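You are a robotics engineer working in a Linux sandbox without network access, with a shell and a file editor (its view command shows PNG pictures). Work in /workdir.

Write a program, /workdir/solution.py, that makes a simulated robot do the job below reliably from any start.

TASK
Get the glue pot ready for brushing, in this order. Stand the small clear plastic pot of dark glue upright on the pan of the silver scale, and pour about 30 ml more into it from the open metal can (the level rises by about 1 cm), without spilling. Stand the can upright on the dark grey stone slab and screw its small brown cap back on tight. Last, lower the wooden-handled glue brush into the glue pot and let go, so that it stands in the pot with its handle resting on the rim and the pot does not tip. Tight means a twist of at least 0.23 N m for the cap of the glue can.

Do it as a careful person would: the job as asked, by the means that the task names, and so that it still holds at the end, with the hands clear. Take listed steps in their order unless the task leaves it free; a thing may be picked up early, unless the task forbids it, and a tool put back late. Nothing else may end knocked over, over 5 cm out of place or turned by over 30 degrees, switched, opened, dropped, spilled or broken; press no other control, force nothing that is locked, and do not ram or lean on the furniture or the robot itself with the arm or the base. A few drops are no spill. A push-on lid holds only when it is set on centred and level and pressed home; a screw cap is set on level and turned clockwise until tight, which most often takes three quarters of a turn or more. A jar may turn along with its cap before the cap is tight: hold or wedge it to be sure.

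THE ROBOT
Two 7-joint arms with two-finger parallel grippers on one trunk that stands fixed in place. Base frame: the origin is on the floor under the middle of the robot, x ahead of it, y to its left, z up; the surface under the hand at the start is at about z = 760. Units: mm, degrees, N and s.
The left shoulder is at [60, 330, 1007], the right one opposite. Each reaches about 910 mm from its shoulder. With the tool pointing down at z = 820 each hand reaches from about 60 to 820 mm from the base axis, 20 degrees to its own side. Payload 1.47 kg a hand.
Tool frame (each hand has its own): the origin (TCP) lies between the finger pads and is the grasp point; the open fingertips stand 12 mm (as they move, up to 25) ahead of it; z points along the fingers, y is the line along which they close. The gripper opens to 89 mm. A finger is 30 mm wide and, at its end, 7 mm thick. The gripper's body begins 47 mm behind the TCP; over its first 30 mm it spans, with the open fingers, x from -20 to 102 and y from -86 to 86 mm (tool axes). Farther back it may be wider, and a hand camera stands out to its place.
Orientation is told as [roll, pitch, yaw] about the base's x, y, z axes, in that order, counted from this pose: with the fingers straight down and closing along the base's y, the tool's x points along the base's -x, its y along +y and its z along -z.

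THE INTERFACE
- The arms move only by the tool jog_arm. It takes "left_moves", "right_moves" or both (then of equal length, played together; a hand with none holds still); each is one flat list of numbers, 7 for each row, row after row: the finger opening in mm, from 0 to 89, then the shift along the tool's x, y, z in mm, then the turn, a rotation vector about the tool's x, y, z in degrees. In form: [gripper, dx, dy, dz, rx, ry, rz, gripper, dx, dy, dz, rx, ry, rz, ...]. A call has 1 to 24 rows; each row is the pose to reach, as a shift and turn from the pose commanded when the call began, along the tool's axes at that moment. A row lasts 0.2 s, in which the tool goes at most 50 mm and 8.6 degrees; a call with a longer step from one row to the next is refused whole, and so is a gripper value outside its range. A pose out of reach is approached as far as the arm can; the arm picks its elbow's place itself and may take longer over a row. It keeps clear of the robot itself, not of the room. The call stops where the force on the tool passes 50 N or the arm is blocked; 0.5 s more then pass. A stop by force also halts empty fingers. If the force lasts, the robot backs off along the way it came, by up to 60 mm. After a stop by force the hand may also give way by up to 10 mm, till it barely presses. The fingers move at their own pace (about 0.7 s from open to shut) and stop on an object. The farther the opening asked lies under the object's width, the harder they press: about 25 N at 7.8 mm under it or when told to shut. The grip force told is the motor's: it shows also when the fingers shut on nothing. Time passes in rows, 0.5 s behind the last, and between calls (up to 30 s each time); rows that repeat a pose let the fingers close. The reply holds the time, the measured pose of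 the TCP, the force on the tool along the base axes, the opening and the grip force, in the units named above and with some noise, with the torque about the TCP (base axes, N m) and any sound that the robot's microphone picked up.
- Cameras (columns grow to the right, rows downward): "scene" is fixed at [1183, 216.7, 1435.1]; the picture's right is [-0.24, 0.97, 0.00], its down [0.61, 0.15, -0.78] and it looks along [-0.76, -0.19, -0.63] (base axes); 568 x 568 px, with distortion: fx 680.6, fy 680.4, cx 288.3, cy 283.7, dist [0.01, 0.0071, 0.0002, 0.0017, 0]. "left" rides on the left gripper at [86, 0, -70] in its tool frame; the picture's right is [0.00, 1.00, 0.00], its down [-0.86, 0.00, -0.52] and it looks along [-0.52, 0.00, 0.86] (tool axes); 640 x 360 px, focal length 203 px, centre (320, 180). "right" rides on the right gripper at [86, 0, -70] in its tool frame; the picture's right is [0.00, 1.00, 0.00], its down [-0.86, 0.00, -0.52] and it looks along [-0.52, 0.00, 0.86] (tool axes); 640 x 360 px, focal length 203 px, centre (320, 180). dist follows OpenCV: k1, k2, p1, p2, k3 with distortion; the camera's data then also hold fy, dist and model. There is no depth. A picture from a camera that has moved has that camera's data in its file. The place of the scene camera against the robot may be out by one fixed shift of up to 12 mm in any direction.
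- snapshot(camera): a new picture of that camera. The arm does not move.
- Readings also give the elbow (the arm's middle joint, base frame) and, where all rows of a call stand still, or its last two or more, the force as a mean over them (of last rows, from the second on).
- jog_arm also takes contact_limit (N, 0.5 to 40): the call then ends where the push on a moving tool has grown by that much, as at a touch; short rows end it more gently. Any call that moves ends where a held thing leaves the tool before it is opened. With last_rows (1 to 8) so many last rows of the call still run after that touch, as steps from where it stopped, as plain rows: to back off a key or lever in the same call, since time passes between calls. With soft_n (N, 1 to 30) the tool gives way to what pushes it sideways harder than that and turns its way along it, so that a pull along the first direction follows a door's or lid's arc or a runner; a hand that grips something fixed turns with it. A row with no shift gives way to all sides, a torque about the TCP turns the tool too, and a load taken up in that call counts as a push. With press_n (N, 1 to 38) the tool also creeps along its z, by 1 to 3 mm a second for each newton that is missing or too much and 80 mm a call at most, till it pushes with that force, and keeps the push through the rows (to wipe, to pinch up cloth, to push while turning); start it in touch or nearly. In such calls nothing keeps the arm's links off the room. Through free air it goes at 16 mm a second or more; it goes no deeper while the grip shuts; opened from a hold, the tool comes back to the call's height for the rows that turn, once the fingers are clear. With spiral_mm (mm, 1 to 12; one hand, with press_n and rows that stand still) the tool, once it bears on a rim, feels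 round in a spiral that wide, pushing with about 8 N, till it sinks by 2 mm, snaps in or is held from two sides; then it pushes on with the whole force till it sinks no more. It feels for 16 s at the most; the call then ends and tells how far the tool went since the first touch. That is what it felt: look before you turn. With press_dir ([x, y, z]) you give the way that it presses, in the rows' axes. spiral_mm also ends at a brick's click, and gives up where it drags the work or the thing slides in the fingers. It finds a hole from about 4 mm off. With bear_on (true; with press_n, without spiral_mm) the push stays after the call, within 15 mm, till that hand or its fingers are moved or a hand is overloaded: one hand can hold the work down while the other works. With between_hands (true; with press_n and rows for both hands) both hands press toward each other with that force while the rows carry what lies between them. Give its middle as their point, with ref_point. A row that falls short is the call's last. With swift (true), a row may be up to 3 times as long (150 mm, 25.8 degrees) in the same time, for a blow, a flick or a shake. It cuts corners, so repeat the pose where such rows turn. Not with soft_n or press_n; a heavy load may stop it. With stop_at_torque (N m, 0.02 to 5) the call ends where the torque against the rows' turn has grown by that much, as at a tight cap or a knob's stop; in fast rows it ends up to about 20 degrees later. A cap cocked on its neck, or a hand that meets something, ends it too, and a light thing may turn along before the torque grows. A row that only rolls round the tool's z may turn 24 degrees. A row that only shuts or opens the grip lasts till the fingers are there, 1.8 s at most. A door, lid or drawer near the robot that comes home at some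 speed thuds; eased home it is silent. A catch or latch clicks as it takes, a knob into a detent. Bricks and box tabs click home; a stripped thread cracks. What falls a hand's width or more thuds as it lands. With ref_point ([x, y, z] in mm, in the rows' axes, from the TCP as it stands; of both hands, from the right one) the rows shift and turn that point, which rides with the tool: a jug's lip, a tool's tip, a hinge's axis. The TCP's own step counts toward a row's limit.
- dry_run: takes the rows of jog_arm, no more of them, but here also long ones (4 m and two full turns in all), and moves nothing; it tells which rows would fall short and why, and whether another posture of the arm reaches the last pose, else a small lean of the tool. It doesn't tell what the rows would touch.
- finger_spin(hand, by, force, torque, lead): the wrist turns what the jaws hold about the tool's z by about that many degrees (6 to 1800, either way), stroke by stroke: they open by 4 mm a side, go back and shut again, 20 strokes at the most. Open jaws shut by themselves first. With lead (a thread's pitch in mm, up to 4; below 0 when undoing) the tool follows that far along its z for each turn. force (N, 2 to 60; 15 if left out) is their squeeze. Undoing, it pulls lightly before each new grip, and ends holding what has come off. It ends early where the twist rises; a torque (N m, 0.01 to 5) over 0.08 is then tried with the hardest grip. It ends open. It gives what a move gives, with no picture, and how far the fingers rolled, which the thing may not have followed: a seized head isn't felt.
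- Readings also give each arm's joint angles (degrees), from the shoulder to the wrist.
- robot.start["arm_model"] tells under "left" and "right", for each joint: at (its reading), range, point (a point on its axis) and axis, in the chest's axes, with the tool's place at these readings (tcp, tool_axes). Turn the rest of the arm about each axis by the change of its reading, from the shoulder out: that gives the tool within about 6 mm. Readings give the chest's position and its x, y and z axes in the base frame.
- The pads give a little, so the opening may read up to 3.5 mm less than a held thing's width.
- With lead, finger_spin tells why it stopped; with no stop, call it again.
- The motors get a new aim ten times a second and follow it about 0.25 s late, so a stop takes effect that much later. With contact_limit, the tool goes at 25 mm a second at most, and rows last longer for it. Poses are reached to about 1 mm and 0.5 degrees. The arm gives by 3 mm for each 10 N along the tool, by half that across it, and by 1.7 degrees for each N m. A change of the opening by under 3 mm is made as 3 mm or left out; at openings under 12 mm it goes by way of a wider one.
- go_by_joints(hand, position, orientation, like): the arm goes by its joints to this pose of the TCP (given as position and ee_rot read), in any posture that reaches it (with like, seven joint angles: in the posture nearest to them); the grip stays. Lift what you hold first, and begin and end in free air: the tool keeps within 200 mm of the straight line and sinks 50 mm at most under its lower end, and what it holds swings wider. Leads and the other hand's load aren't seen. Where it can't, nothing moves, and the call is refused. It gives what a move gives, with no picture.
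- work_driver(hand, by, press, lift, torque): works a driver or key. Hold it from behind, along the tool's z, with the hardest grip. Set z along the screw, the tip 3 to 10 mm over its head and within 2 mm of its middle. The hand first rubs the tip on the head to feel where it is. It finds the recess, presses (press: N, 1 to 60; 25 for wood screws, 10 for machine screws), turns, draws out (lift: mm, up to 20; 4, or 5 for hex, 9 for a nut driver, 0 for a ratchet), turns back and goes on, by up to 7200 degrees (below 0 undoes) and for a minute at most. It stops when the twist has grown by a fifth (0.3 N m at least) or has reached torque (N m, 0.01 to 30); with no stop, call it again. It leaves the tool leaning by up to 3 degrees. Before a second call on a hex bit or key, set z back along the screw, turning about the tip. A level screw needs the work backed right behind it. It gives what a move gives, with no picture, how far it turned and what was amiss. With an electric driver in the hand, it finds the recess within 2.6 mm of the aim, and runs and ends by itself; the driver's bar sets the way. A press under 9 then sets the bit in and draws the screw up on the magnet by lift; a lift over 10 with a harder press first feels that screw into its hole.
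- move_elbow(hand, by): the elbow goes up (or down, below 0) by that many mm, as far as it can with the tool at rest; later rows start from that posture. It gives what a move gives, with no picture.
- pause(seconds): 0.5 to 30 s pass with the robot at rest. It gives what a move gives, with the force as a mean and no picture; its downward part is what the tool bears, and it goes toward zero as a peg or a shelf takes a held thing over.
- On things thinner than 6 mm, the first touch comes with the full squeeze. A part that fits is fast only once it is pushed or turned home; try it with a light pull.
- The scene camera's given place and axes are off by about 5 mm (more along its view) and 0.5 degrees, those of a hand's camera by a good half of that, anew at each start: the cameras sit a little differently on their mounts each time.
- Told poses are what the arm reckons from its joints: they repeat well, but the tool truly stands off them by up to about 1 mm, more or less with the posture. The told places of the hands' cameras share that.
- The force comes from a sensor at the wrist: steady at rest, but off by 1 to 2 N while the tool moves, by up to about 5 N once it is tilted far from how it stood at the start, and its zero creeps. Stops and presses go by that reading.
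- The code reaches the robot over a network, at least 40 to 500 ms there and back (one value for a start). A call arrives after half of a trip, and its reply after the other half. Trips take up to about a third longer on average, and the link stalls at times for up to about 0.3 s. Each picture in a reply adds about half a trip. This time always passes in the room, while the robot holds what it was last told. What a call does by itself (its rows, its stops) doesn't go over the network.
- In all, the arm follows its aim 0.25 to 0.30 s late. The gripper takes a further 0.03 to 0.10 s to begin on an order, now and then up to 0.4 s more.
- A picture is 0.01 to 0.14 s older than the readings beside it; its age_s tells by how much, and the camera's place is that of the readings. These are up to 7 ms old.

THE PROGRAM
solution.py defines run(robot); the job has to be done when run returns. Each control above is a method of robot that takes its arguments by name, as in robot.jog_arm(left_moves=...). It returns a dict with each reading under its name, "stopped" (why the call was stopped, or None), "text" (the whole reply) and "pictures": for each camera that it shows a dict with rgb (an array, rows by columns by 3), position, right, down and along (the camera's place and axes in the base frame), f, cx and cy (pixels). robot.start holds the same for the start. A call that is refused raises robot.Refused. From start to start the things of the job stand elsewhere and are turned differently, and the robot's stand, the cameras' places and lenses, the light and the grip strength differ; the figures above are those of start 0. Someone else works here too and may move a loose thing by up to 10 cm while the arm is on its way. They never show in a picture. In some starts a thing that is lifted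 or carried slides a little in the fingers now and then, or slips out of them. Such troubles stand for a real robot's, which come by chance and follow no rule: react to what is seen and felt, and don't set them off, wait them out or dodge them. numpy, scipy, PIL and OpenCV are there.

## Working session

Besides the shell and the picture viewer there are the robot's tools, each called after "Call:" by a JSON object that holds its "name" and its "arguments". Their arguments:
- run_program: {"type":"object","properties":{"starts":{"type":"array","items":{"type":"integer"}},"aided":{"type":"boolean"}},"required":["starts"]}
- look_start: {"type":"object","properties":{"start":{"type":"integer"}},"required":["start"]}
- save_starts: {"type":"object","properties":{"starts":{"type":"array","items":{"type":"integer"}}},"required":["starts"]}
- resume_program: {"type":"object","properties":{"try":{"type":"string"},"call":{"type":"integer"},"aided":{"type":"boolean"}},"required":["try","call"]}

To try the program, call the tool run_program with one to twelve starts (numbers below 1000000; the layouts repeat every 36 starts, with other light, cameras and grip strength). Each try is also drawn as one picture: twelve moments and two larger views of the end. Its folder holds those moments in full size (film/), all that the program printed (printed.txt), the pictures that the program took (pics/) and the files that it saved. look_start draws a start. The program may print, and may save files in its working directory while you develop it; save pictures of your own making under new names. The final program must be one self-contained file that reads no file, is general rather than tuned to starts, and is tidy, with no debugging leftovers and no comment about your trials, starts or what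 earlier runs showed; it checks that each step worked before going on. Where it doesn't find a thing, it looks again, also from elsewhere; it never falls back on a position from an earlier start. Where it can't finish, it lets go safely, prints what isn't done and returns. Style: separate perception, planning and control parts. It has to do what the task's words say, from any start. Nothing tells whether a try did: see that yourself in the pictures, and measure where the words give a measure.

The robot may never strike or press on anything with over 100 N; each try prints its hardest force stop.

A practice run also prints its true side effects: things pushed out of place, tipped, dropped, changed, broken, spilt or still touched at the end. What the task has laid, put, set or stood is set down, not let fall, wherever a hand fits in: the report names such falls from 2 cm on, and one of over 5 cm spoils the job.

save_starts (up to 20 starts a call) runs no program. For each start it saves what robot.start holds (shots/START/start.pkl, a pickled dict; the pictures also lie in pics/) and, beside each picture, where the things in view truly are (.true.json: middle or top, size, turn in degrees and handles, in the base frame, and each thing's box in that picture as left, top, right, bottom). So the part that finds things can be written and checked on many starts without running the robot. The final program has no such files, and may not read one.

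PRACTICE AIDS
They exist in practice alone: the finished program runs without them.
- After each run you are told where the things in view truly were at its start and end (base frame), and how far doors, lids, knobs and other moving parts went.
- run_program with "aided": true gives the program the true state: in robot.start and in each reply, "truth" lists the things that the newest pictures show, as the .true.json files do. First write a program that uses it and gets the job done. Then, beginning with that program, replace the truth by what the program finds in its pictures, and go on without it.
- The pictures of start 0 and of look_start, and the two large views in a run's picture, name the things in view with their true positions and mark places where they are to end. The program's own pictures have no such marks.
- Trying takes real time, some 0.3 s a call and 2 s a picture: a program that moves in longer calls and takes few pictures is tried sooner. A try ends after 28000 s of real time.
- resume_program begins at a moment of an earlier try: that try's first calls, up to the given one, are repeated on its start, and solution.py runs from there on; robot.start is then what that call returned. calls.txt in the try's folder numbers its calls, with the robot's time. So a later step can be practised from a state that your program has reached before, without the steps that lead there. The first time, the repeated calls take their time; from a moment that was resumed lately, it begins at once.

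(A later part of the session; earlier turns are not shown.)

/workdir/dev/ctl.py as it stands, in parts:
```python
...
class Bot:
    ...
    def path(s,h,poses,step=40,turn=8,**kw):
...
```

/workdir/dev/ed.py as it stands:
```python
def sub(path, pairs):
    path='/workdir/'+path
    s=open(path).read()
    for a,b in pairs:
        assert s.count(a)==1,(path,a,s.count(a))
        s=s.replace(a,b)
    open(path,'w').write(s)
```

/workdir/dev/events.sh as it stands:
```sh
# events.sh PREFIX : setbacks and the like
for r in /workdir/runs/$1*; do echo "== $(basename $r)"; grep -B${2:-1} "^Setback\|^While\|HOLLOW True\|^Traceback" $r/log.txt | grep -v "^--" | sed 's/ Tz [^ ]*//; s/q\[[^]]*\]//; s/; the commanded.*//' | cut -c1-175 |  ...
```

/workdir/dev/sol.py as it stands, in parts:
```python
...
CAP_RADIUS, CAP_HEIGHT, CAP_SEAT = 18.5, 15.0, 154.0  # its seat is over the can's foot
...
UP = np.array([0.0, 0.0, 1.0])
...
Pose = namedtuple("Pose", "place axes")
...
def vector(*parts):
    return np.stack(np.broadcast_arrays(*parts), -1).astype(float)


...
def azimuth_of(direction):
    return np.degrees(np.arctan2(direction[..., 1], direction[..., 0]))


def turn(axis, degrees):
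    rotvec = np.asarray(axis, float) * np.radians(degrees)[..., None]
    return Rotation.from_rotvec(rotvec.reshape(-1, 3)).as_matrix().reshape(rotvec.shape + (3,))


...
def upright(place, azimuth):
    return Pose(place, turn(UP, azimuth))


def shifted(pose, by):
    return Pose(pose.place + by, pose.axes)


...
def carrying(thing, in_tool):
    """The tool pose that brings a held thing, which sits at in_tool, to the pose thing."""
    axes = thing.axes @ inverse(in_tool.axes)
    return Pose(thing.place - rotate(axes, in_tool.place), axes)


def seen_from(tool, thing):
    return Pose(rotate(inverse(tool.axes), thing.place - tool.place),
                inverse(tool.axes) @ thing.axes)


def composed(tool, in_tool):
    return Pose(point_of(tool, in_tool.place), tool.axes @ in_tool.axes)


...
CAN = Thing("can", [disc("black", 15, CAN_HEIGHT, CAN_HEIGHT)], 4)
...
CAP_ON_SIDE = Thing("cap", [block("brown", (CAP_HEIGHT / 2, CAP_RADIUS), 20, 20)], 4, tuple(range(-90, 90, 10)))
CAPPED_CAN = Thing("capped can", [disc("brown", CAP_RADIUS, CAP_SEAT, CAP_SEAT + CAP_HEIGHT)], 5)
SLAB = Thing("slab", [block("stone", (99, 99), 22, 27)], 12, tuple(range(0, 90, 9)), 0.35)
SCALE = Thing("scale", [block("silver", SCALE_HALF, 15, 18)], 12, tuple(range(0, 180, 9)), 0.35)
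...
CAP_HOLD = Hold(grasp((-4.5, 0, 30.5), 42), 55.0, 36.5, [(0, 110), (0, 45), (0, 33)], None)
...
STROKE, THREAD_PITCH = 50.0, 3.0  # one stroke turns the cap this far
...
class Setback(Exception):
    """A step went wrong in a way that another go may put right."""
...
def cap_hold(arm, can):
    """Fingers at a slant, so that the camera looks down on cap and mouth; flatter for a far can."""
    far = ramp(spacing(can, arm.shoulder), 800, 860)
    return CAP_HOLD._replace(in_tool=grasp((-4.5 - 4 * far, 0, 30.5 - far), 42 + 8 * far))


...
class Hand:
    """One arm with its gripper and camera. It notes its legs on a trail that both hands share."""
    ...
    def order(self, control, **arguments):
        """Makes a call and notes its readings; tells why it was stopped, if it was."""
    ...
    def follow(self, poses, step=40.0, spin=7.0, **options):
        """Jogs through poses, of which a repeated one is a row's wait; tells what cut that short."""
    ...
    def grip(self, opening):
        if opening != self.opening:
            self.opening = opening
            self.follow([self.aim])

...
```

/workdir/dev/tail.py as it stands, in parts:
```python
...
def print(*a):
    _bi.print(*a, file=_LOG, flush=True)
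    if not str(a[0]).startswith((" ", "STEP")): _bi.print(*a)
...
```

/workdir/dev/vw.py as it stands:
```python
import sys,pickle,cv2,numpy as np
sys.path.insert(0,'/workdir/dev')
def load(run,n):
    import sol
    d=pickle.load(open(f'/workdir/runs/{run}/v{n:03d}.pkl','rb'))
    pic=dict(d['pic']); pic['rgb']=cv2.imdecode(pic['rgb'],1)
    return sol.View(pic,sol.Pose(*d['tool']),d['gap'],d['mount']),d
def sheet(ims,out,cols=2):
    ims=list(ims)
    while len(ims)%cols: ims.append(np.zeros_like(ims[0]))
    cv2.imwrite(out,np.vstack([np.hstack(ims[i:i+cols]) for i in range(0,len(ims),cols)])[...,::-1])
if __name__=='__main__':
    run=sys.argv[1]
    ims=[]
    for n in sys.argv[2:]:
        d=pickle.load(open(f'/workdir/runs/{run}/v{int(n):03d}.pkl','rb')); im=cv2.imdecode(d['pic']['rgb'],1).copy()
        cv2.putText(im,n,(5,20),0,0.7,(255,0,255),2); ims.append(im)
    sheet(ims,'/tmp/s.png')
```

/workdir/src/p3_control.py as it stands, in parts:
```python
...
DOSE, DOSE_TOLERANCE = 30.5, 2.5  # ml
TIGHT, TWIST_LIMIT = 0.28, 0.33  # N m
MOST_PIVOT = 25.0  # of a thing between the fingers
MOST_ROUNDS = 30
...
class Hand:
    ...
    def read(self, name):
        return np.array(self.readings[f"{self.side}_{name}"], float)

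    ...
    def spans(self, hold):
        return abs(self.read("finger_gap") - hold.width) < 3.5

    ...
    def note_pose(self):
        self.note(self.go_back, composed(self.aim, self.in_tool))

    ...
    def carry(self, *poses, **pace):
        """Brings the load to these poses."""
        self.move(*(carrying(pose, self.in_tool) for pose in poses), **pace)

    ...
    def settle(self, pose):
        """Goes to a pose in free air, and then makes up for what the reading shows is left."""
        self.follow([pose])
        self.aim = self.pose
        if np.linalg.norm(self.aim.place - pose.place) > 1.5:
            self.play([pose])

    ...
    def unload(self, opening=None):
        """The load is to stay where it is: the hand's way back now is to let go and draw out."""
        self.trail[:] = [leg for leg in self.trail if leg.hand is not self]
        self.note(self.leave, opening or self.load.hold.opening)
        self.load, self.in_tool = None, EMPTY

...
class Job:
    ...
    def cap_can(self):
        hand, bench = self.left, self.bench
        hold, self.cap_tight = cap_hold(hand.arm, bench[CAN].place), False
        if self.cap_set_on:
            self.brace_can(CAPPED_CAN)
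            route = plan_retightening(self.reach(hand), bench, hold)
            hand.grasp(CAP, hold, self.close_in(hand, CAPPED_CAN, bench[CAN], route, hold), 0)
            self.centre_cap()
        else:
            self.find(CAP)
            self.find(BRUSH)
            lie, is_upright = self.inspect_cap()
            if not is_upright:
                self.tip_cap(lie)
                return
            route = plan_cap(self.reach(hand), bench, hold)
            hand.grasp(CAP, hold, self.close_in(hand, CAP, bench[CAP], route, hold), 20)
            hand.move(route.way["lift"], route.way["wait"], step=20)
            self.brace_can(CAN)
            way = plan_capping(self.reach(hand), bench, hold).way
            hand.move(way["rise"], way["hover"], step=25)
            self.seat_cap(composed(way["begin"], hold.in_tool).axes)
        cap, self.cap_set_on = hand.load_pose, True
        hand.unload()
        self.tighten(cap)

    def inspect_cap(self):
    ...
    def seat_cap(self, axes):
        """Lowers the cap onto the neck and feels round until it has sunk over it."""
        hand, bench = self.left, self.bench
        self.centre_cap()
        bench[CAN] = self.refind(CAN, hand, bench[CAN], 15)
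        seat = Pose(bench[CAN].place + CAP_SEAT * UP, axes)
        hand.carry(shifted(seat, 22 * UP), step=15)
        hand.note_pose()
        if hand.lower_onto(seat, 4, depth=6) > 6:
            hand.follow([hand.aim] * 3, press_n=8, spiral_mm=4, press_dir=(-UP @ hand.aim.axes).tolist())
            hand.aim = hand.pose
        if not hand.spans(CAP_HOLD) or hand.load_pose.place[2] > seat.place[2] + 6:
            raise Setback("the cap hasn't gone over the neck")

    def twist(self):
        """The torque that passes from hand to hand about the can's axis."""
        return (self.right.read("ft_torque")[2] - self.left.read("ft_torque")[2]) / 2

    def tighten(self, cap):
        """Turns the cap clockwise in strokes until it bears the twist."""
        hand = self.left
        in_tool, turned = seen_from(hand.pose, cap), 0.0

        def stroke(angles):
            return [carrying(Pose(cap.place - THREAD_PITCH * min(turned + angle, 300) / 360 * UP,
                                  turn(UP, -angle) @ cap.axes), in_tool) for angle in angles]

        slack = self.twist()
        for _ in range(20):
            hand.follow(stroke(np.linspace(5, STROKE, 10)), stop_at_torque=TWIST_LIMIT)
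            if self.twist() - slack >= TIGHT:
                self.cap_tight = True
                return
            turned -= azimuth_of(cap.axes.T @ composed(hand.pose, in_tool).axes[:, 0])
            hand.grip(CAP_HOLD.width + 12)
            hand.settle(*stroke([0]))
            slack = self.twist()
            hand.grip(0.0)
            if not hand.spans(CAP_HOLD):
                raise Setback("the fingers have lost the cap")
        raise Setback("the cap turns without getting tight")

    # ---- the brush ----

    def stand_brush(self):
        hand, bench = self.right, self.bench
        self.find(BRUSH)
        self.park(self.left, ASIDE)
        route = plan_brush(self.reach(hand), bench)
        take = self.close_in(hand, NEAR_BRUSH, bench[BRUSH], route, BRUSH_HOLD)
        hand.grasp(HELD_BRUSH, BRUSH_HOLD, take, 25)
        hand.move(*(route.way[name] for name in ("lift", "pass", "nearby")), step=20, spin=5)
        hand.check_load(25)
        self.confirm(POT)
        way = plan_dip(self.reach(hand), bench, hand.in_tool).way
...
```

View /workdir/runs/025_start79/film.png

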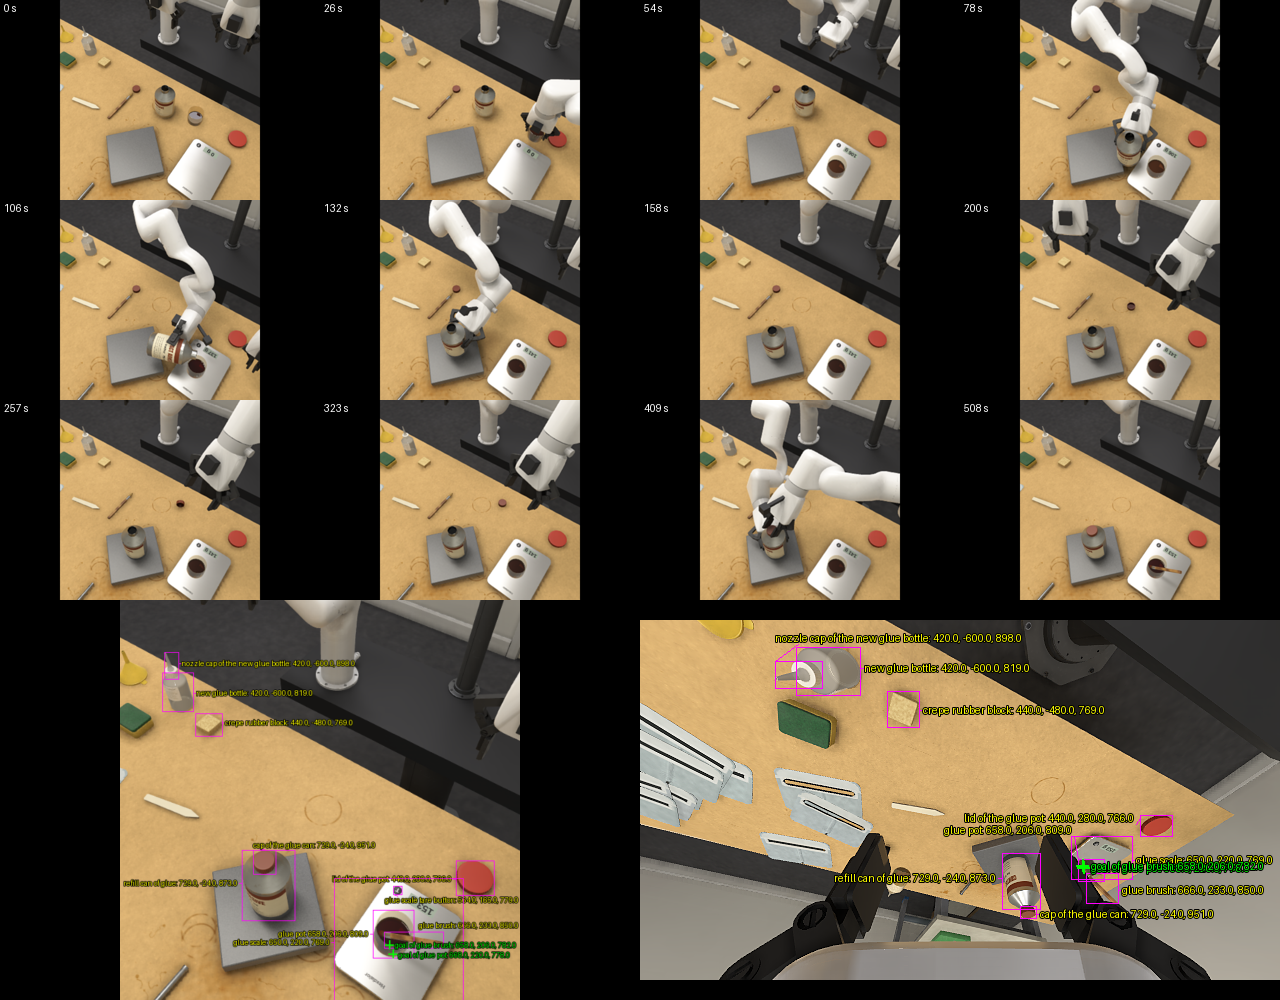

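```bash
cd /workdir; for s in 74 80 84 73; do echo "== $s"; n=$(grep -n stop_at_torque runs/025_start$s/log.txt | tail -1 | cut -d: -f1); sed -n "$((n-9)),$((n+3))p" runs/025_start$s/log.txt | sed 's/q\[[^]]*\]//; s/; the commanded.*//' | cut -c1-190; done; cat dev/level.py
```

```text
== 74
  156 t238 jog l [705.6 -55.3 973.8]  F[-0.3 -0.8 -0.3] Tz 0.03,-0.06 gap 36.9/25.2   
  157 t242 jog l [706.6 -53.1 973.5]  F[-1.6 -0.6 -0.3] Tz 0.01,-0.04 gap 36.9/25.6 {'stop_at_torque': 0.33}  
  158 t244 jog l [706.6 -53.  974.5]  F[-0.2  0.  -0.3] Tz 0.02,-0.08 gap 48.8/0.1   
  159 t246 jog l [707.1 -55.9 974.2]  F[-0.3  0.6 -0.6] Tz -0.06,-0.06 gap 48.8/0.1   
  160 t248 jog l [706.8 -55.3 974.3]  F[-0.2  0.4  2.2] Tz -0.04,-0.07 gap 36.9/26.2   
  161 t251 jog l [705.6 -53.4 974.3]  F[ 0.9 -2.   1.5] Tz 0.16,-0.18 gap 36.9/25.5 {'stop_at_torque': 0.33}  
  162 t253 jog l [705.3 -52.6 973.1]  F[-0.2  0.  -0.1] Tz 0.02,-0.14 gap 48.8/0.1   
  163 t255 jog l [704.8 -55.7 973.5]  F[-0.2 -0.3 -0.4] Tz 0.05,-0.13 gap 48.8/0.0   
  164 t257 jog l [705.1 -55.8 973.5]  F[-0.3  0.1 -0.4] Tz -0.02,-0.09 gap 36.9/25.1   
  165 t258 jog l [705.7 -55.2 973.3]  F[ 0.  -0.6  0.1] Tz -0.21,0.17 gap 36.9/25.5 {'stop_at_torque': 0.33} stopped in row 3 (left hand): the torque grew by the amount asked
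  166 t259 jog l [705.3 -55.8 973.3]  F[-0.3  0.   0.2] Tz -0.01,-0.08 gap 54.8/0.0   
  167 t261 jog l [ 658.2  -58.4 1024.6]  F[-0.5 -0.2  0. ] Tz 0.01,-0.04 gap 54.8/0.2   
  168 t262 jog l [ 658.5  -58.1 1049.3]  F[-0.2  0.  -0.3] Tz 0.0,-0.13 gap 54.8/0.1   
== 80
  154 t250 jog l [725.  -15.  974.1]  F[-0.3  0.2  0.1] Tz 0.02,-0.45 gap 48.8/0.0   
  155 t253 jog l [725.6 -15.9 972.5]  F[-0.6 -0.2 -0.2] Tz 0.01,-0.4 gap 48.8/0.1   
  156 t254 jog l [723.1 -16.3 975.8]  F[-0.5 -0.3 -0.3] Tz 0.03,-0.44 gap 48.8/0.0   
  157 t256 jog l [722.6 -16.8 975.9]  F[-0.8 -0.6 -0.4] Tz 0.02,-0.43 gap 37.0/27.9   
  158 t259 jog l [723.8 -14.9 975.7]  F[-1.3  2.  -0.1] Tz 0.18,-0.61 gap 37.0/28.1 {'stop_at_torque': 0.33}  
  159 t260 jog l [723.5 -14.5 975.7]  F[-0.3  0.1  0.1] Tz 0.02,-0.47 gap 48.8/0.1   
  160 t263 jog l [722.9 -17.5 975.7]  F[-0.8 -0.2 -0.3] Tz 0.01,-0.38 gap 48.8/0.1   
  161 t264 jog l [723.7 -15.  973.3]  F[-0.6 -0.1 -0.3] Tz 0.02,-0.41 gap 48.8/0.0   
  162 t265 jog l [723.6 -15.9 973.7]  F[-0.6 -1.8  0.1] Tz 0.02,-0.39 gap 37.0/28.3   
  163 t267 jog l [723.5 -15.4 973.6]  F[-1.2 -2.3  0.2] Tz -0.33,-0.05 gap 37.0/28.0 {'stop_at_torque': 0.33} stopped in row 3 (left hand): the torque grew by the amount asked
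  164 t268 jog l [723.4 -15.9 973.5]  F[-0.5 -0.1 -0.4] Tz 0.01,-0.4 gap 54.8/0.0   
  165 t269 jog l [ 677.   -16.6 1025.4]  F[-0.6  0.  -0.3] Tz 0.01,-0.42 gap 54.8/0.0   
  166 t270 jog l [ 676.6  -16.6 1049.3]  F[-0.6  0.1 -0.6] Tz 0.0,-0.43 gap 54.8/0.1   
== 84
  156 t249 jog l [800.7  58.6 976.5]  F[ 0.  -0.6 -0.2] Tz 0.08,-0.03 gap 36.7/27.1   
  157 t252 jog l [800.4  62.1 975.7]  F[ 0.1 -3.2 -0.4] Tz 0.24,-0.16 gap 36.7/27.7 {'stop_at_torque': 0.33}  
  158 t253 jog l [800.2  63.7 976.9]  F[-0.3 -0.7 -0.4] Tz 0.09,-0.05 gap 48.8/0.0   
  159 t255 jog l [800.7  59.5 975.8]  F[-0.2 -0.8 -0.4] Tz 0.09,-0.04 gap 48.8/0.1   
  160 t256 jog l [800.7  58.8 976.4]  F[ 0.3 -1.3  0.1] Tz 0.08,-0.02 gap 36.7/28.1   
  161 t258 jog l [799.6  59.2 976.2]  F[ 0.  -0.8 -0.2] Tz -0.11,0.16 gap 36.7/27.6 {'stop_at_torque': 0.33} stopped in row 3 (left hand): the torque grew by the amount asked
  162 t259 jog l [799.6  59.  976.2]  F[-0.2 -0.8 -0.2] Tz 0.09,0.0 gap 48.8/0.1   
  163 t261 jog l [800.6  59.8 976. ]  F[-0.1 -0.4 -0.5] Tz 0.05,-0.05 gap 48.8/0.1   
  164 t262 jog l [800.8  59.6 976.2]  F[-0.8 -2.2 -0.1] Tz 0.09,-0.03 gap 36.7/27.2   
  165 t263 jog l [800.9  59.8 976.2]  F[-1.5 -1.5 -0.2] Tz -0.23,0.31 gap 36.7/27.8 {'stop_at_torque': 0.33} stopped in row 3 (left hand): the torque grew by the amount asked
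  166 t265 jog l [800.5  58.4 976. ]  F[-0.3 -0.8 -0.3] Tz 0.08,-0.02 gap 54.7/0.1   
  167 t267 jog l [ 755.4   44.4 1027.6]  F[ 0.  -0.6 -0.4] Tz 0.07,-0.03 gap 54.7/0.1   
  168 t268 jog l [ 744.6   50.8 1048.7]  F[ 0.  -0.7 -0.4] Tz 0.09,-0.01 gap 54.7/0.0   
== 73
  162 t284 jog l [734.7 -33.3 974.8]  F[-0.8  0.  -0.2] Tz 0.0,-0.09 gap 36.7/27.6   
  163 t287 jog l [735.  -29.8 974.4]  F[-1.6 -1.7 -0.5] Tz 0.24,-0.19 gap 36.7/28.0 {'stop_at_torque': 0.33}  
  164 t289 jog l [735.4 -29.2 974.8]  F[-0.9 -0.4 -0.5] Tz 0.07,-0.05 gap 48.0/0.0   
  165 t291 jog l [734.5 -32.6 975. ]  F[-0.7 -0.2 -0.6] Tz 0.0,-0.06 gap 48.0/0.0   
  166 t293 jog l [734.5 -32.9 975.1]  F[-0.4 -0.3 -0.5] Tz -0.03,-0.05 gap 36.7/27.2   
  167 t295 jog l [734.7 -32.4 975.1]  F[-1.1 -0.2 -0.3] Tz -0.21,0.19 gap 36.7/27.7 {'stop_at_torque': 0.33} stopped in row 3 (left hand): the torque grew by the amount asked
  168 t296 jog l [734.6 -32.7 975. ]  F[-0.7 -0.5 -0.7] Tz 0.04,-0.02 gap 48.8/0.1   
  169 t297 jog l [734.7 -33.  973.8]  F[-0.7 -0.3 -0.8] Tz 0.01,-0.05 gap 48.8/0.1   
  170 t299 jog l [734.5 -33.  974.2]  F[-0.8  0.  -0.9] Tz 0.03,-0.07 gap 36.3/27.4   
  171 t300 jog l [734.7 -32.2 974.4]  F[-0.1 -0.1 -0.8] Tz -0.3,0.26 gap 36.3/28.2 {'stop_at_torque': 0.33} stopped in row 3 (left hand): the torque grew by the amount asked
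  172 t301 jog l [734.4 -32.7 974.3]  F[-0.5 -0.4 -0.9] Tz 0.02,-0.07 gap 54.8/0.0   
  173 t303 jog l [ 687.2  -38.3 1026.1]  F[-1.  -0.3 -0.7] Tz 0.0,-0.07 gap 54.8/0.1   
  174 t304 jog l [ 687.2  -38.5 1050. ]  F[-0.2  0.  -0.8] Tz 0.0,-0.06 gap 54.8/0.0   
import sys,re,glob,os; sys.path.insert(0,'/workdir/dev')
import sol, numpy as np, cv2
from sol import *
from vw import *
def level(v,p,r=32.3):
    to=v.place-p; az0=azimuth_of(to)
    L=np.log(v.rgb.mean(-1)); hs=np.arange(8,50,0.1)
    out=[]
    for off,sign in ((0,1),(180,1)):
        az=az0+off+np.arange(-40,41,2.0)
        ring=p+r*heading(az)
        prof=np.nanmedian(v.sample(L,ring[None]+hs[:,None,None]*UP),1)
        k=14; d=np.r_[np.zeros(k),prof[2*k:]-prof[:-2*k],np.zeros(k)]
        out.append((hs,d))
    return out
if __name__=='__main__':
  for r in sorted(sum((glob.glob(f'/workdir/runs/{a}*') for a in sys.argv[1:]),[])):
    f=r+'/log.txt' if os.path.exists(r+'/log.txt') else r+'/printed.txt'
    run=os.path.basename(r)
    D=[(int(m[1]),int(m[2])) for m in (re.match(r'\s+v(\d+) DISPLAY (-?\d+)',l) for l in open(f)) if m]
    if len(D)<3: continue
    if run=='019_start9': D=[(91,-28),(105,58)]
    else: D=[D[1],D[-1]]
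    res=[]
    for n,g in D:
        v,d=load(run,n); p=np.array(d['truth']['glue pot']['centre'],float)-31*UP
        (hs,dn),(_,df)=level(v,p)
        hf=hs[np.nanargmax(df)]
        w=np.abs(hs-hf)<5; hn=hs[w][np.nanargmax(dn[w])]
        res.append((hn,hf))
    res=np.array(res); dg=D[1][1]-D[0][1]
    print(run,dg,'g',res.round(1).tolist(),'rise',(res[1]-res[0]).round(1),'g/mm',(dg/(res[1]-res[0])).round(2))
```

```bash
cd /workdir; python - <<'E'
import pickle,glob
f=sorted(glob.glob('runs/020_start12/v*.pkl'))[-1]
d=pickle.load(open(f,'rb'))
for k,v in d['truth'].items():
    if 'cap' in k or 'can' in k or 'pot' in k: print(k,v)
E
ls runs/025_start74 | grep -v "^v"; sed -n 160,168p runs/025_start74/calls.txt | cut -c1-400; ls dev; ls runs | head -30 | tr '\n' ' '
```

```text
glue pot {'name': 'glue pot', 'centre': [559.0, 209.0, 809.0], 'size': [68.0, 68.0, 62.0], 'yaw': -124.0, 'tilt': 0, 'foot_top_z': [778.0, 840.0]}
refill can of glue {'name': 'refill can of glue', 'centre': [799.0, 62.0, 873.0], 'size': [86.0, 86.0, 166.0], 'yaw': 176.0, 'tilt': 0, 'foot_top_z': [790.0, 956.0]}
glue pot_top {'name': 'glue pot', 'top': [559.0, 209.0, 782.0], 'size': [47.0, 47.0], 'yaw': -124.0}
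cap of the glue can {'name': 'cap of the glue can', 'centre': [799.0, 62.0, 951.0], 'size': [37.0, 37.0, 15.0], 'yaw': -149.0, 'tilt': 0, 'foot_top_z': [943.0, 958.0]}
lid of the glue pot {'name': 'lid of the glue pot', 'centre': [340.0, 280.0, 766.0], 'size': [74.0, 74.0, 12.0], 'yaw': 90.0, 'tilt': 0, 'foot_top_z': [760.0, 772.0]}
nozzle cap of the new glue bottle {'name': 'nozzle cap of the new glue bottle', 'centre': [320.0, -600.0, 898.0], 'size': [32.0, 31.0, 67.0], 'yaw': 90.0, 'tilt': 0, 'foot_top_z': [864.0, 931.0]}
nozzle cap of the used glue bottle {'name': 'nozzle cap of the used glue bottle', 'centre': [997.0, -343.0, 787.0], 'size': [32.0, 31.0, 67.0], 'yaw': -94.0, 'tilt': 90, 'foot_top_z': [771.0, 803.0]}
calls.txt
film
film.png
log.txt
pics
printed.txt
solution.py
160 248.5 s jog_arm
161 251.2 s jog_arm
162 253.0 s jog_arm
163 255.4 s jog_arm
164 257.0 s jog_arm
165 258.2 s jog_arm
166 259.2 s jog_arm
167 260.6 s jog_arm
168 261.7 s jog_arm
__pycache__
base.py
blk.py
brief.sh
build.sh
cl.py
ctl.py
dc.py
dc3.py
dc4.py
disp.py
dt.py
ed.py
events.sh
fing.py
font.txt
glyphs.py
glyphs2.py
legs.py
level.py
lk.py
mock.py
mockall.sh
ocr.py
pc.py
plan0.py
search1.py
search2.py
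search3.py
search4.py
search5.py
slides.py
sol.py
summ.py
t1.py
tail.py
tb.py
tb2.py
tp1.py
tp2.py
tp3.py
tp4.py
tp5.py
tp6.py
tp7.py
tp8.py
tq1.py
vw.py
003_start0 004_start0 005_start0 006_start0 007_start0 007_start1 008_start0 009_start0 010_start0 011_start0 012_start0 013_start14 014_start14 015_start0 016_start1 016_start15 017_start2 017_start3 017_start4 017_start5 017_start6 017_start7 018_start6 019_start10 019_start11 019_start8 019_start9 020_start12 020_start13 020_start16 
```

```bash
cd /workdir; for r in runs/02[235]_*; do echo -n "$(basename $r): "; grep stop_at_torque $r/log.txt | sed 's/.*Tz \([^ ]*\) gap [^ ]* {[^}]*}/\1/; s/ stopped in row \([0-9]*\).*/ S\1/' | tr -s ' ' | tr '\n' '|'; echo; done
```

```text
022_start51: 0.04,0.22 |0.01,0.2 |0.04,0.17 |-0.01,0.25 |0.19,0.06 |-0.23,0.45 S3|
022_start56: 0.03,-0.25 |0.04,-0.33 |0.07,-0.28 |0.07,-0.26 |0.2,-0.42 |-0.09,-0.1 S3|-0.4,0.08 S2|
022_start57: 0.12,0.27 |0.15,0.24 |0.15,0.22 |0.16,0.31 |0.25,0.17 |-0.27,0.52 S3|-0.48,0.62 S2|
022_start58: 0.03,-0.02 |0.05,0.01 |0.05,0.03 |0.05,0.01 |0.19,-0.16 |-0.21,0.23 S3|-0.44,0.47 S3|
022_start59: 0.08,-0.14 |0.07,-0.16 |0.01,-0.1 |0.0,-0.21 |0.17,-0.23 |-0.34,0.15 S3|
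022_start60: -0.05,0.18 |-0.01,0.18 |-0.03,0.15 |-0.03,0.15 |0.11,-0.01 |-0.31,0.52 S4|
023_start61: -0.06,0.23 |-0.07,0.19 |-0.08,0.16 |-0.08,0.19 |0.08,0.1 |-0.34,0.49 S4|-0.45,0.56 S2|
023_start62: 0.03,0.01 |0.02,0.04 |0.03,0.03 |0.01,-0.02 |0.14,-0.02 |-0.24,0.31 S3|-0.49,0.15 S3|
023_start63: -0.14,-0.16 |-0.13,-0.23 |-0.15,-0.15 |-0.18,-0.15 |0.03,-0.35 |-0.39,0.13 S3|
023_start64: 0.04,0.21 |-0.01,0.12 |0.05,0.12 |0.02,0.17 |0.17,-0.03 |-0.38,0.45 S4|
023_start65: 0.02,0.69 |-0.03,0.64 |0.03,0.68 |-0.02,0.73 |0.15,0.6 |-0.27,0.93 S3|-0.36,1.05 S2|
023_start66: 0.03,0.03 |0.02,0.0 |0.01,-0.03 |0.01,-0.01 |0.12,-0.1 |-0.26,0.2 S3|-0.46,0.39 S2|
023_start67: -0.03,0.02 |-0.02,-0.02 |-0.05,-0.1 |-0.01,-0.02 |0.02,-0.1 |-0.12,0.15 S3|-0.43,0.36 S2|
023_start68: -0.02,-0.17 |-0.07,-0.11 |-0.1,-0.09 |-0.04,-0.13 |0.09,-0.26 |-0.45,0.1 S3|-0.52,0.21 S3|
023_start69: 0.04,-0.02 |0.05,-0.04 |0.07,-0.07 |0.08,-0.14 |0.19,-0.17 |-0.2,0.19 S3|-0.38,0.36 S3|
023_start70: 0.09,0.06 |0.06,-0.11 |0.06,-0.08 |0.06,-0.05 |0.27,-0.32 |-0.33,0.28 S3|
023_start71: 0.02,0.02 |0.05,0.02 |0.05,-0.01 |0.02,0.02 |0.17,-0.12 |-0.12,0.19 S4|-0.46,0.31 S3|
023_start72: -0.01,0.01 |0.0,-0.04 |0.01,-0.03 |0.0,-0.03 |0.14,-0.18 |-0.25,0.24 S3|-0.48,0.25 S2|
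025_start73: 0.05,-0.1 |0.08,-0.13 |0.09,-0.1 |0.11,-0.12 |0.24,-0.19 |-0.21,0.19 S3|-0.3,0.26 S3|
025_start74: 0.05,-0.13 |0.06,-0.12 |0.02,-0.02 |0.01,-0.04 |0.16,-0.18 |-0.21,0.17 S3|
025_start75: 0.03,0.04 |0.02,0.07 |0.03,0.07 |0.09,-0.09 |0.14,-0.02 |-0.26,0.29 S4|-0.37,0.4 S2|
025_start76: 0.04,0.02 |0.04,0.09 |0.06,0.09 |0.06,-0.02 |0.2,-0.12 |-0.35,0.4 S3|
025_start77: -0.29,-0.04 |-0.34,0.0 |-0.33,0.01 |-0.32,0.02 |-0.23,-0.12 |-0.59,0.3 S4|
025_start78: 0.02,-0.11 |0.03,-0.16 |0.02,-0.16 |0.01,-0.11 |0.18,-0.27 |-0.2,0.1 S3|-0.42,0.24 S3|
025_start79: 0.03,-0.14 |-0.02,-0.11 |0.0,-0.19 |0.01,-0.22 |0.15,-0.27 |-0.35,0.21 S3|
025_start80: 0.08,-0.47 |0.06,-0.43 |0.05,-0.44 |0.05,-0.49 |0.18,-0.61 |-0.33,-0.05 S3|
025_start81: 0.01,-0.09 |0.02,-0.05 |0.05,-0.14 |0.04,-0.09 |0.19,-0.18 |-0.19,0.12 S4|-0.38,0.26 S2|
025_start82: -0.24,-0.09 |-0.22,-0.04 |-0.23,0.05 |-0.26,0.02 |-0.1,-0.09 |-0.38,0.2 S4|-0.59,0.38 S2|
025_start83: 0.01,0.09 |0.02,0.02 |0.01,0.01 |0.01,0.05 |0.17,-0.07 |-0.23,0.33 S3|-0.43,0.52 S2|
025_start84: 0.09,0.01 |0.14,-0.03 |0.09,-0.02 |0.12,-0.03 |0.24,-0.16 |-0.11,0.16 S3|-0.23,0.31 S3|
```

```bash
cd /workdir; cp dev/sol.py solution.py; cat >> solution.py <<'E'


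def run(robot):
    readings = dict(robot.start)
    print([k for k in readings])
    if "arm_model" not in readings:
        import pickle
    left = Hand(robot, "left", readings, [])
    left.opening = 0.0
    def truth():
        o = robot.snapshot(camera="left")
        t = o.get("truth") or []
        t = t if isinstance(t, list) else t.get("things", [])
        return {x["name"][:6]: x.get("yaw") for x in t if x["name"].startswith(("cap of", "refill"))}
    def tz():
        v = []
        for _ in range(3):
            left.order("pause", seconds=0.5); v.append([readings["left_ft_torque"][2], readings["right_ft_torque"][2]])
        return np.round(np.mean(v, 0), 2)
    print("after stop", tz(), truth())
    left.aim = left.pose
    cap = upright(vector(709, -54, 944), 0)
    in_tool = seen_from(left.pose, cap)
    left.grip(48.5); z = tz(); print("open", z, truth())
    left.grip(0.0); print("shut", tz() - z, truth())
    for a in range(1, 15):
        left.follow([carrying(Pose(cap.place, turn(UP, -a)), in_tool)])
        first = np.array([readings["left_ft_torque"][2], readings["right_ft_torque"][2]]) - z
        print(a, np.round(azimuth_of(composed(left.pose, in_tool).axes[:, 0]), 1), np.round(first, 2), np.round(tz() - z, 2), truth(), [l for l in readings["text"].splitlines() if "sound" in l])
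E
```

```text
(no output)
```

Call:
{"name": "resume_program", "arguments": {"try": "025_start74", "call": 165, "aided": true}}

```text
start 74: the program ran to its end; ended at 334 s after 84 calls; force stops 0; side effects: glue can is still touched; glue can cap is still touched; picture: runs/026_start74/film.png
truly, at the start (base frame, mm): glue pot middle [414.0, 140.0, 791.0], turned -2.0 degrees; glue scale pan top [618.0, 220.0, 778.0], turned -90.0 degrees; refill can of glue middle [513.0, -82.0, 843.0], turned -48.0 degrees; granite slab top [714.0, -55.0, 789.0], turned 100.0 degrees; glue brush middle [545.0, -230.0, 765.0], turned 90.0 degrees; glue pot top [414.0, 140.0, 764.0], turned -2.0 degrees; cap of the glue can middle [430.0, -230.0, 767.0], turned 90.0 degrees; glue scale tare button middle [514.0, 165.0, 779.0], slid to -0.0 (shut 0.0, open 2.0); lid of the glue pot middle [390.0, 280.0, 766.0], turned 90.0 degrees; glue scale middle [600.0, 220.0, 769.0], turned -90.0 degrees; blunt bone folder middle [630.0, -371.0, 763.0], turned 102.0 degrees; granite slab middle [714.0, -55.0, 775.0], turned 100.0 degrees; crepe rubber block middle [390.0, -480.0, 769.0], turned 90.0 degrees
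truly, at the end (base frame, mm): glue pot middle [611.0, 209.0, 809.0], turned 0.0 degrees; glue scale pan top [618.0, 220.0, 778.0], turned -90.0 degrees; refill can of glue middle [709.0, -53.0, 873.0], turned -42.0 degrees; glue brush middle [545.0, -230.0, 765.0], turned 90.0 degrees; glue pot top [611.0, 209.0, 782.0], turned 0.0 degrees; cap of the glue can middle [709.0, -53.0, 951.0], turned -142.0 degrees; granite slab middle [714.0, -55.0, 775.0], turned 100.0 degrees; steel star stamp middle [920.0, -81.0, 767.0], turned 90.0 degrees; glue scale tare button middle [514.0, 165.0, 779.0], slid to -0.0 (shut 0.0, open 2.0); glue scale middle [600.0, 220.0, 769.0], turned -90.0 degrees; blunt bone folder middle [630.0, -371.0, 763.0], turned 102.0 degrees; used glue bottle middle [968.0, -338.0, 788.0], turned -94.0 degrees; two-faced mallet middle [941.0, -438.0, 772.0], turned 94.0 degrees; nozzle cap of the used glue bottle middle [1047.0, -343.0, 787.0], turned -94.0 degrees
truly, parts that move: glue scale tare button slides from 0 (shut) to 2 (open) mm: -0 at the start, -0 to -0 on the way, -0 at the end
['stopped', 'text', 't', 'left_position', 'left_ee_rot', 'left_contact_force', 'left_ft_torque', 'left_finger_gap', 'left_gripper_force', 'left_joint angles', 'left_elbow', 'right_position', 'right_ee_rot', 'right_contact_force', 'right_ft_torque', 'right_finger_gap', 'right_gripper_force', 'right_joint angles', 'right_elbow', "left joints allow a turn about the tool's z of", 'chest position', 'chest axes', 'stopped in row 3 (left hand)', 'truth', 'pictures', 'arm_model']
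after stop [-0.22  0.17] {'refill': -41.0, 'cap of': -132.0}
open [ 0.   -0.06] {'refill': -41.0, 'cap of': -133.0}
shut [-0.02  0.01] {'refill': -41.0, 'cap of': -133.0}
1 0.0 [ 0.23 -0.27] [ 0.16 -0.23] {'refill': -42.0, 'cap of': -133.0} []
2 -0.9 [ 0.27 -0.35] [ 0.19 -0.23] {'refill': -42.0, 'cap of': -134.0} []
3 -2.1 [ 0.28 -0.34] [ 0.26 -0.29] {'refill': -42.0, 'cap of': -134.0} []
4 -2.9 [ 0.3  -0.34] [ 0.23 -0.25] {'refill': -42.0, 'cap of': -135.0} []
5 -4.0 [ 0.33 -0.32] [ 0.28 -0.28] {'refill': -42.0, 'cap of': -136.0} []
6 -5.1 [ 0.31 -0.38] [ 0.31 -0.33] {'refill': -42.0, 'cap of': -136.0} []
7 -6.0 [ 0.38 -0.41] [ 0.32 -0.35] {'refill': -42.0, 'cap of': -137.0} []
8 -7.0 [ 0.4  -0.38] [ 0.34 -0.34] {'refill': -42.0, 'cap of': -138.0} []
9 -7.9 [ 0.46 -0.4 ] [ 0.34 -0.33] {'refill': -42.0, 'cap of': -138.0} []
10 -8.9 [ 0.4  -0.42] [ 0.4  -0.42] {'refill': -42.0, 'cap of': -139.0} []
11 -9.8 [ 0.39 -0.44] [ 0.34 -0.4 ] {'refill': -42.0, 'cap of': -140.0} []
12 -10.8 [ 0.41 -0.44] [ 0.35 -0.38] {'refill': -42.0, 'cap of': -140.0} []
13 -11.8 [ 0.4  -0.45] [ 0.38 -0.44] {'refill': -42.0, 'cap of': -141.0} []
14 -12.7 [ 0.38 -0.47] [ 0.31 -0.37] {'refill': -42.0, 'cap of': -142.0} []
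```

```bash
cd /workdir; cp -r src src_v025; grep -h "capped can" runs/02[235]_*/log.txt | grep -v HELD | awk '{print $2, $NF}' | sort | awk '{a[$1]=a[$1]" "$2} END{for(k in a) print k, a[k]}'
python - <<'E'
import sys; sys.path.insert(0,'dev')
from ed import sub
s=open('src/p3_control.py').read()
a=s.index('    def twist(self):'); b=s.index('    # ---- the brush ----')
new='''    def twist(self):
        """The clockwise torque that passes from hand to hand about the can's axis."""
        return (self.left.read("ft_torque")[2] - self.right.read("ft_torque")[2]) / 2

    def nudge_tight(self, poses, slack):
        """Turns on in small steps; tells if three in a row have met the twist of a tight cap."""
        in_a_row = 0
        for pose in poses:
            self.left.follow([pose])
            in_a_row = in_a_row + 1 if self.twist() - slack >= TIGHT else 0
            if in_a_row == 3:
                return True
        return False

    def tighten(self, is_fresh):
        """Turns the cap clockwise in strokes until it seats, and then in nudges until it is tight."""
        hand = self.left
        cap, in_tool, turned = hand.load_pose, hand.in_tool, 0.0

        def stroke(angles):
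            return [carrying(Pose(cap.place - THREAD_PITCH * min(turned + angle, 300) / 360 * UP,
                                  turn(UP, -angle) @ cap.axes), in_tool) for angle in angles]

        def reached():
            return -azimuth_of(cap.axes.T @ composed(hand.pose, in_tool).axes[:, 0])

        slack = self.twist()
        hand.note_pose()
        for _ in range(20):
            resists = hand.follow(stroke(np.linspace(5, STROKE, 10)), stop_at_torque=TIGHT)
            if hand.load:
                if resists and is_fresh:
                    raise Setback("the cap sits cocked on the neck")
                hand.unload()
            if resists and self.nudge_tight(stroke(np.arange(reached() + NUDGE, STROKE, NUDGE)), slack):
                self.cap_tight = True
                return
            turned += reached()
            hand.grip(CAP_HOLD.width + 12)
            hand.settle(*stroke([0]))
            slack = self.twist()
            hand.grip(0.0)
            if not hand.spans(CAP_HOLD):
                raise Setback("the fingers have lost the cap")
        raise Setback("the cap turns without getting tight")

'''
open('src/p3_control.py','w').write(s[:a]+new+s[b:])
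sub('src/p3_control.py',[
("TIGHT, TWIST_LIMIT = 0.28, 0.33  # N m\n","TIGHT = 0.28  # N m\nNUDGE = 2.5  # so small a turn of the cap doesn't overshoot and spring back\n"),
("""        hold, self.cap_tight = cap_hold(hand.arm, bench[CAN].place), False
        if self.cap_set_on:
""","""        hold, self.cap_tight = cap_hold(hand.arm, bench[CAN].place), False
        is_fresh = not self.cap_set_on
        if self.cap_set_on:
"""),
("""        cap, self.cap_set_on = hand.load_pose, True
        hand.unload()
        self.tighten(cap)
""","""        self.tighten(is_fresh)
"""),
("""        hand.carry(shifted(seat, 22 * UP), step=15)
        hand.note_pose()
""","""        self.cap_set_on = True  # unless the next look round shows otherwise
        hand.carry(shifted(seat, 22 * UP), step=15)
        hand.note_pose()
"""),
])
E
grep -n "STEP" runs/025_start74/log.txt; grep -n -B3 "STEP cap_can" runs/025_start74/log.txt | cut -c1-150;  grep -n "jog r\|go_ r" runs/025_start74/log.txt | sed -n 38,52p | cut -c1-120
```

```text
n2  0.35 0.38 0.38 0.42 0.42 0.42 0.44 0.49 0.66 0.72 0.72 0.72 0.72 0.72 0.72 0.73 0.73 0.74 0.74 0.74 0.74 0.74 0.74 0.74 0.74 0.74 0.74 0.74 0.75 0.75 0.75 0.75 0.75 0.75 0.76 0.76 0.76 0.77 0.78 0.78 0.79 0.80 0.80 0.81 0.82 0.83 0.85 0.85 0.85 0.86 0.86 0.86 0.88 0.89 0.91
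n3  0.59 0.64 0.68 0.74 0.75 0.75 0.81 0.81 0.82 0.83 0.84 0.85 0.85 0.86 0.87 0.87 0.87 0.87 0.87 0.88 0.88 0.89 0.90 0.90 0.90 0.90 0.91 0.93 0.94 0.96
n4  0.45 0.74 0.82 0.85 0.91 0.91 0.94 0.95 0.98
n6  0.87
9:STEP stand_pot real 23
46:STEP top_up real 151
131:STEP cap_can real 898
211:STEP stand_brush real 1133
251:STEP None real 1237
128-   v111 n2 L760 p4424 slab at [714. -55. 790.] az 10 score 0.75
129-   v111 n2 L778 p17584 glue pot at [614.5 209.5 809. ] az 0 score 0.77
130-   v111 n2 L790 p39480 can at [707.4 -54.4 873. ] az 0 score 0.52
131:STEP cap_can real 898
162:  135 t198 jog r [641.4 -61.8 845. ] q[   8   34   24  124 -155   65  158] F[-0.6  0.6  0.9] Tz 0.0,-0.08 gap 88.8/0
163:  136 t201 jog r [701.1 -54.4 844.4] q[   8   41   23  111 -158   58  155] F[-0.1  0.6  0.8] Tz 0.01,-0.09 gap 88.8/
164:  137 t203 jog r [700.6 -54.1 844.7] q[   8   41   23  111 -158   58  155] F[0.  0.8 0.7] Tz 0.01,-0.06 gap 84.4/25.
200:  171 t269 jog r [700.8 -54.3 845. ] q[   8   41   23  111 -157   58  154] F[0.  0.6 0.6] Tz 0.0,-0.09 gap 88.8/0.0 
201:  172 t270 jog r [641.2 -62.  845.3] q[   8   34   25  124 -155   64  157] F[-0.5  0.2  0.2] Tz 0.01,-0.05 gap 88.8/
202:  173 t271 jog r [641.7 -62.  900.2] q[   6   26   26  125 -151   58  155] F[-0.2  0.4  0.7] Tz 0.0,-0.07 gap 88.8/0
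203:  174 t273 jog r [592.3 -68.6 954.6] q[   5   10   29  134 -145   52  155] F[-0.4  0.6  0.5] Tz 0.0,-0.1 gap 88.8/0.
204:  175 t274 jog r [ 592.7  -68.7 1051.1] q[   4   -2   28  130 -137   37  148] F[-0.6  0.4  0.5] Tz 0.0,-0.08 gap 88.
206:  176 t278 go_ r [ 390.6 -369.8 1140.4] q[ -1 -30  -5 117   0  88 149] F[-0.1  0.1 -0.1] Tz 0.0,0.0 gap 88.8/0.0   
216:  180 t288 go_ r [ 573.5 -229.6 1049.6] q[-50  56 104  88 -55 102  46] F[-0.3 -0.2  0.3] Tz -0.01,0.0 gap 88.8/0.0  
217:  181 t290 jog r [ 573.  -229.1 1050.3] q[-50  56 104  88 -56 102  46] F[-0.3  0.3  0.2] Tz -0.01,0.0 gap 26.8/0.1  
219:  183 t292 jog r [ 566.5 -231.1  916.4] q[-55  65  96 106 -64  89  52] F[-0.3 -0.3 -0.2] Tz -0.01,0.0 gap 26.8/0.0  
221:  185 t294 jog r [ 567.1 -230.3  842.2] q[-55  69  89 110 -71  83  54] F[0.  0.4 0.3] Tz -0.02,0.0 gap 26.8/0.1   
223:  187 t295 jog r [ 567.6 -230.1  821.8] q[-54  70  87 111 -72  80  54] F[-0.5  0.8  0.2] Tz -0.02,0.0 gap 26.8/0.0  
224:  188 t297 jog r [ 567.5 -230.1  787. ] q[-54  72  83 111 -76  78  55] F[-0.2  0.2  0.3] Tz -0.02,0.01 gap 26.8/0.1 
```

```bash
cd /workdir; grep -h "capped can" runs/0[12]*/log.txt runs/01*/printed.txt 2>/dev/null | grep "n1 \|HELD" | cut -c1-170; sed -n 120,127p runs/025_start74/log.txt | cut -c1-130; grep -h " can at" runs/02[235]_*/log.txt | grep -v "HELD\|capped" | awk '{print $2, $NF}' | sort | awk '{a[$1]=a[$1]" "$2} END{for(k in a) print k, substr(a[k],1,260)}'
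```

```text
   v12 n1 L790 p400 capped can at [ 700.8 -140.5  873. ] az 0 score 1.00
   v14 n1 L790 p400 capped can at [ 699.4 -140.1  873. ] az 0 score 1.00
   v16 n1 L790 p400 capped can at [ 696.7 -139.4  873. ] az 0 score 1.00
   v22 HELD capped can at [ 703.6 -140.5  886.8] moved [-2.4 -0.5  2.5] pivot [0. 0. 0.] score 1.00
   v24 HELD capped can at [ 703.3 -140.7  886.4] moved [-2.3 -0.4  2.4] pivot [0. 0. 0.] score 1.00
   v28 HELD capped can at [714.5 -91.8 886.6] moved [-2.3 -0.3  2.4] pivot [0. 0. 0.] score 1.00
   v214 n1 L790 w48 capped can at [712.5  20.8 873. ] err [2.5 1.8 0. ] true tilt 0 yaw -101.0 az 0 score 1.00
   v216 n1 L790 w48 capped can at [712.4  20.3 873. ] err [2.4 1.3 0. ] true tilt 0 yaw -101.0 az 0 score 0.99
   v223 n1 L790 w48 capped can at [711.1  19.2 873. ] err [1.1 0.2 0. ] true tilt 0 yaw -102.0 az 0 score 1.00
   v225 n1 L790 w48 capped can at [709.7  18.2 873. ] err [-0.3 -0.8  0. ] true tilt 0 yaw -102.0 az 0 score 1.00
  104 t150 jog r [708.8 -53.1 898.5] q[   2   41   38  104 -127   65  131] F[-0.3  1.2 -3.8] Tz 0.01,-0.16 gap 85.2/24.6   
  105 t152 jog r [709.  -52.7 880.8] q[   4   44   37  104 -128   66  133] F[ 0.   1.7 -2.2] Tz 0.01,-0.13 gap 85.2/24.8 {'contact
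  106 t153 jog r [709.1 -52.6 881.8] q[   3   44   37  104 -128   66  133] F[-1.9  1.7  1.3] Tz 0.01,-0.12 gap 88.8/0.2   
  107 t155 jog r [642.9 -39.  899.4] q[   4   35   40  115 -122   70  136] F[-0.4  1.2  0.5] Tz 0.02,-0.15 gap 88.8/0.1   
  108 t156 jog r [ 643.4  -40.1 1049.7] q[  -2   17   45  112 -107   58  120] F[-0.5  0.6  0.8] Tz 0.0,-0.07 gap 88.8/0.1   
   route enter room 47 q[  1 -30  -7 117  -1  88 150]
  109 t160 go_ r [ 389.7 -370.  1140.1] q[ -1 -30  -5 117   0  88 149] F[0.2 0.3 0.3] Tz 0.0,0.01 gap 88.8/0.0   
   v111 n2 L760 p4424 scale at [618.6 219.6 778. ] az -0 score 0.94
n1  -0.00 0.01 0.02 0.02 0.03 0.03 0.03 0.03 0.04 0.04 0.04 0.04 0.04 0.05 0.05 0.05 0.05 0.05 0.05 0.05 0.05 0.06 0.07 0.07 0.07 0.08 0.52 0.56 0.56 0.57 0.59 0.61 0.61 0.63 0.63 0.64 0.65 0.68 0.68 0.68 0.70 0.70 0.71 0.71 0.73 0.74 0.75 0.75 0.75 0.75 0.75 0.7
n2  0.32 0.32 0.34 0.35 0.35 0.36 0.37 0.37 0.37 0.39 0.40 0.41 0.41 0.42 0.42 0.42 0.42 0.42 0.43 0.46 0.47 0.49 0.49 0.50 0.50 0.52 0.52 0.55 0.55 0.55 0.56 0.57 0.59 0.59 0.60 0.60 0.60 0.60 0.60 0.60 0.61 0.61 0.61 0.62 0.63 0.64 0.65 0.65 0.66 0.66 0.67 0.68
n3  0.48
n4  0.55 0.59 0.60 0.61 0.64 0.67 0.69 0.70 0.70 0.70 0.71 0.75 0.75 0.76 0.76 0.78 0.79 0.79 0.80 0.80 0.80 0.81 0.82 0.82 0.83 0.83 0.83 0.84 0.84 0.85 0.85 0.86 0.87 0.87 0.87 0.87 0.88 0.88 0.88 0.88 0.88 0.89 0.89 0.90 0.91 0.92 0.92 0.93 0.93 0.94 0.95 0.95
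n5  0.91
```

```bash
cd /workdir; grep -B3 -A2 "n1 .* can at.*score -\?0.0" runs/025_start74/log.txt runs/025_start73/log.txt | cut -c1-170
```

```text
(no output)
```

```bash
cd /workdir; grep -c "n1 .* can at.*score -\?0.0" runs/02[235]_*/log.txt | grep -v ":0"; grep -h " can at" runs/02[235]_*/log.txt | grep "n1" | awk '$NF<0.1' | head -5 | cut -c1-170; grep -B4 -A3 "n1 .*can at.*score -\?0.0" runs/022_start56/log.txt | cut -c1-170
```

```text
runs/023_start63/log.txt:26
   v245 n1 L790 p625 can at [ 656.8 -108.6  873. ] az 0 score 0.03
   v256 n1 L790 p625 can at [ 651.8 -117.1  873. ] az 0 score -0.00
   v267 n1 L790 p625 can at [ 653.6 -108.8  873. ] az 0 score 0.05
   v278 n1 L790 p625 can at [ 653.9 -111.8  873. ] az 0 score 0.04
   v289 n1 L790 p625 can at [ 653.4 -108.   873. ] az 0 score 0.07
```

```bash
cd /workdir; python - <<'E'
import sys; sys.path.insert(0,'dev')
from ed import sub
sub('src/p1_perception.py',[('CAP_SEAT + CAP_HEIGHT)], 5)\n','CAP_SEAT + CAP_HEIGHT)], 5, least=0.5)\n')])
E
sh dev/build.sh full; python -c "import ast;ast.parse(open('solution.py').read())"; awk 'length>113' dev/sol.py
```

```text
(no output)
```

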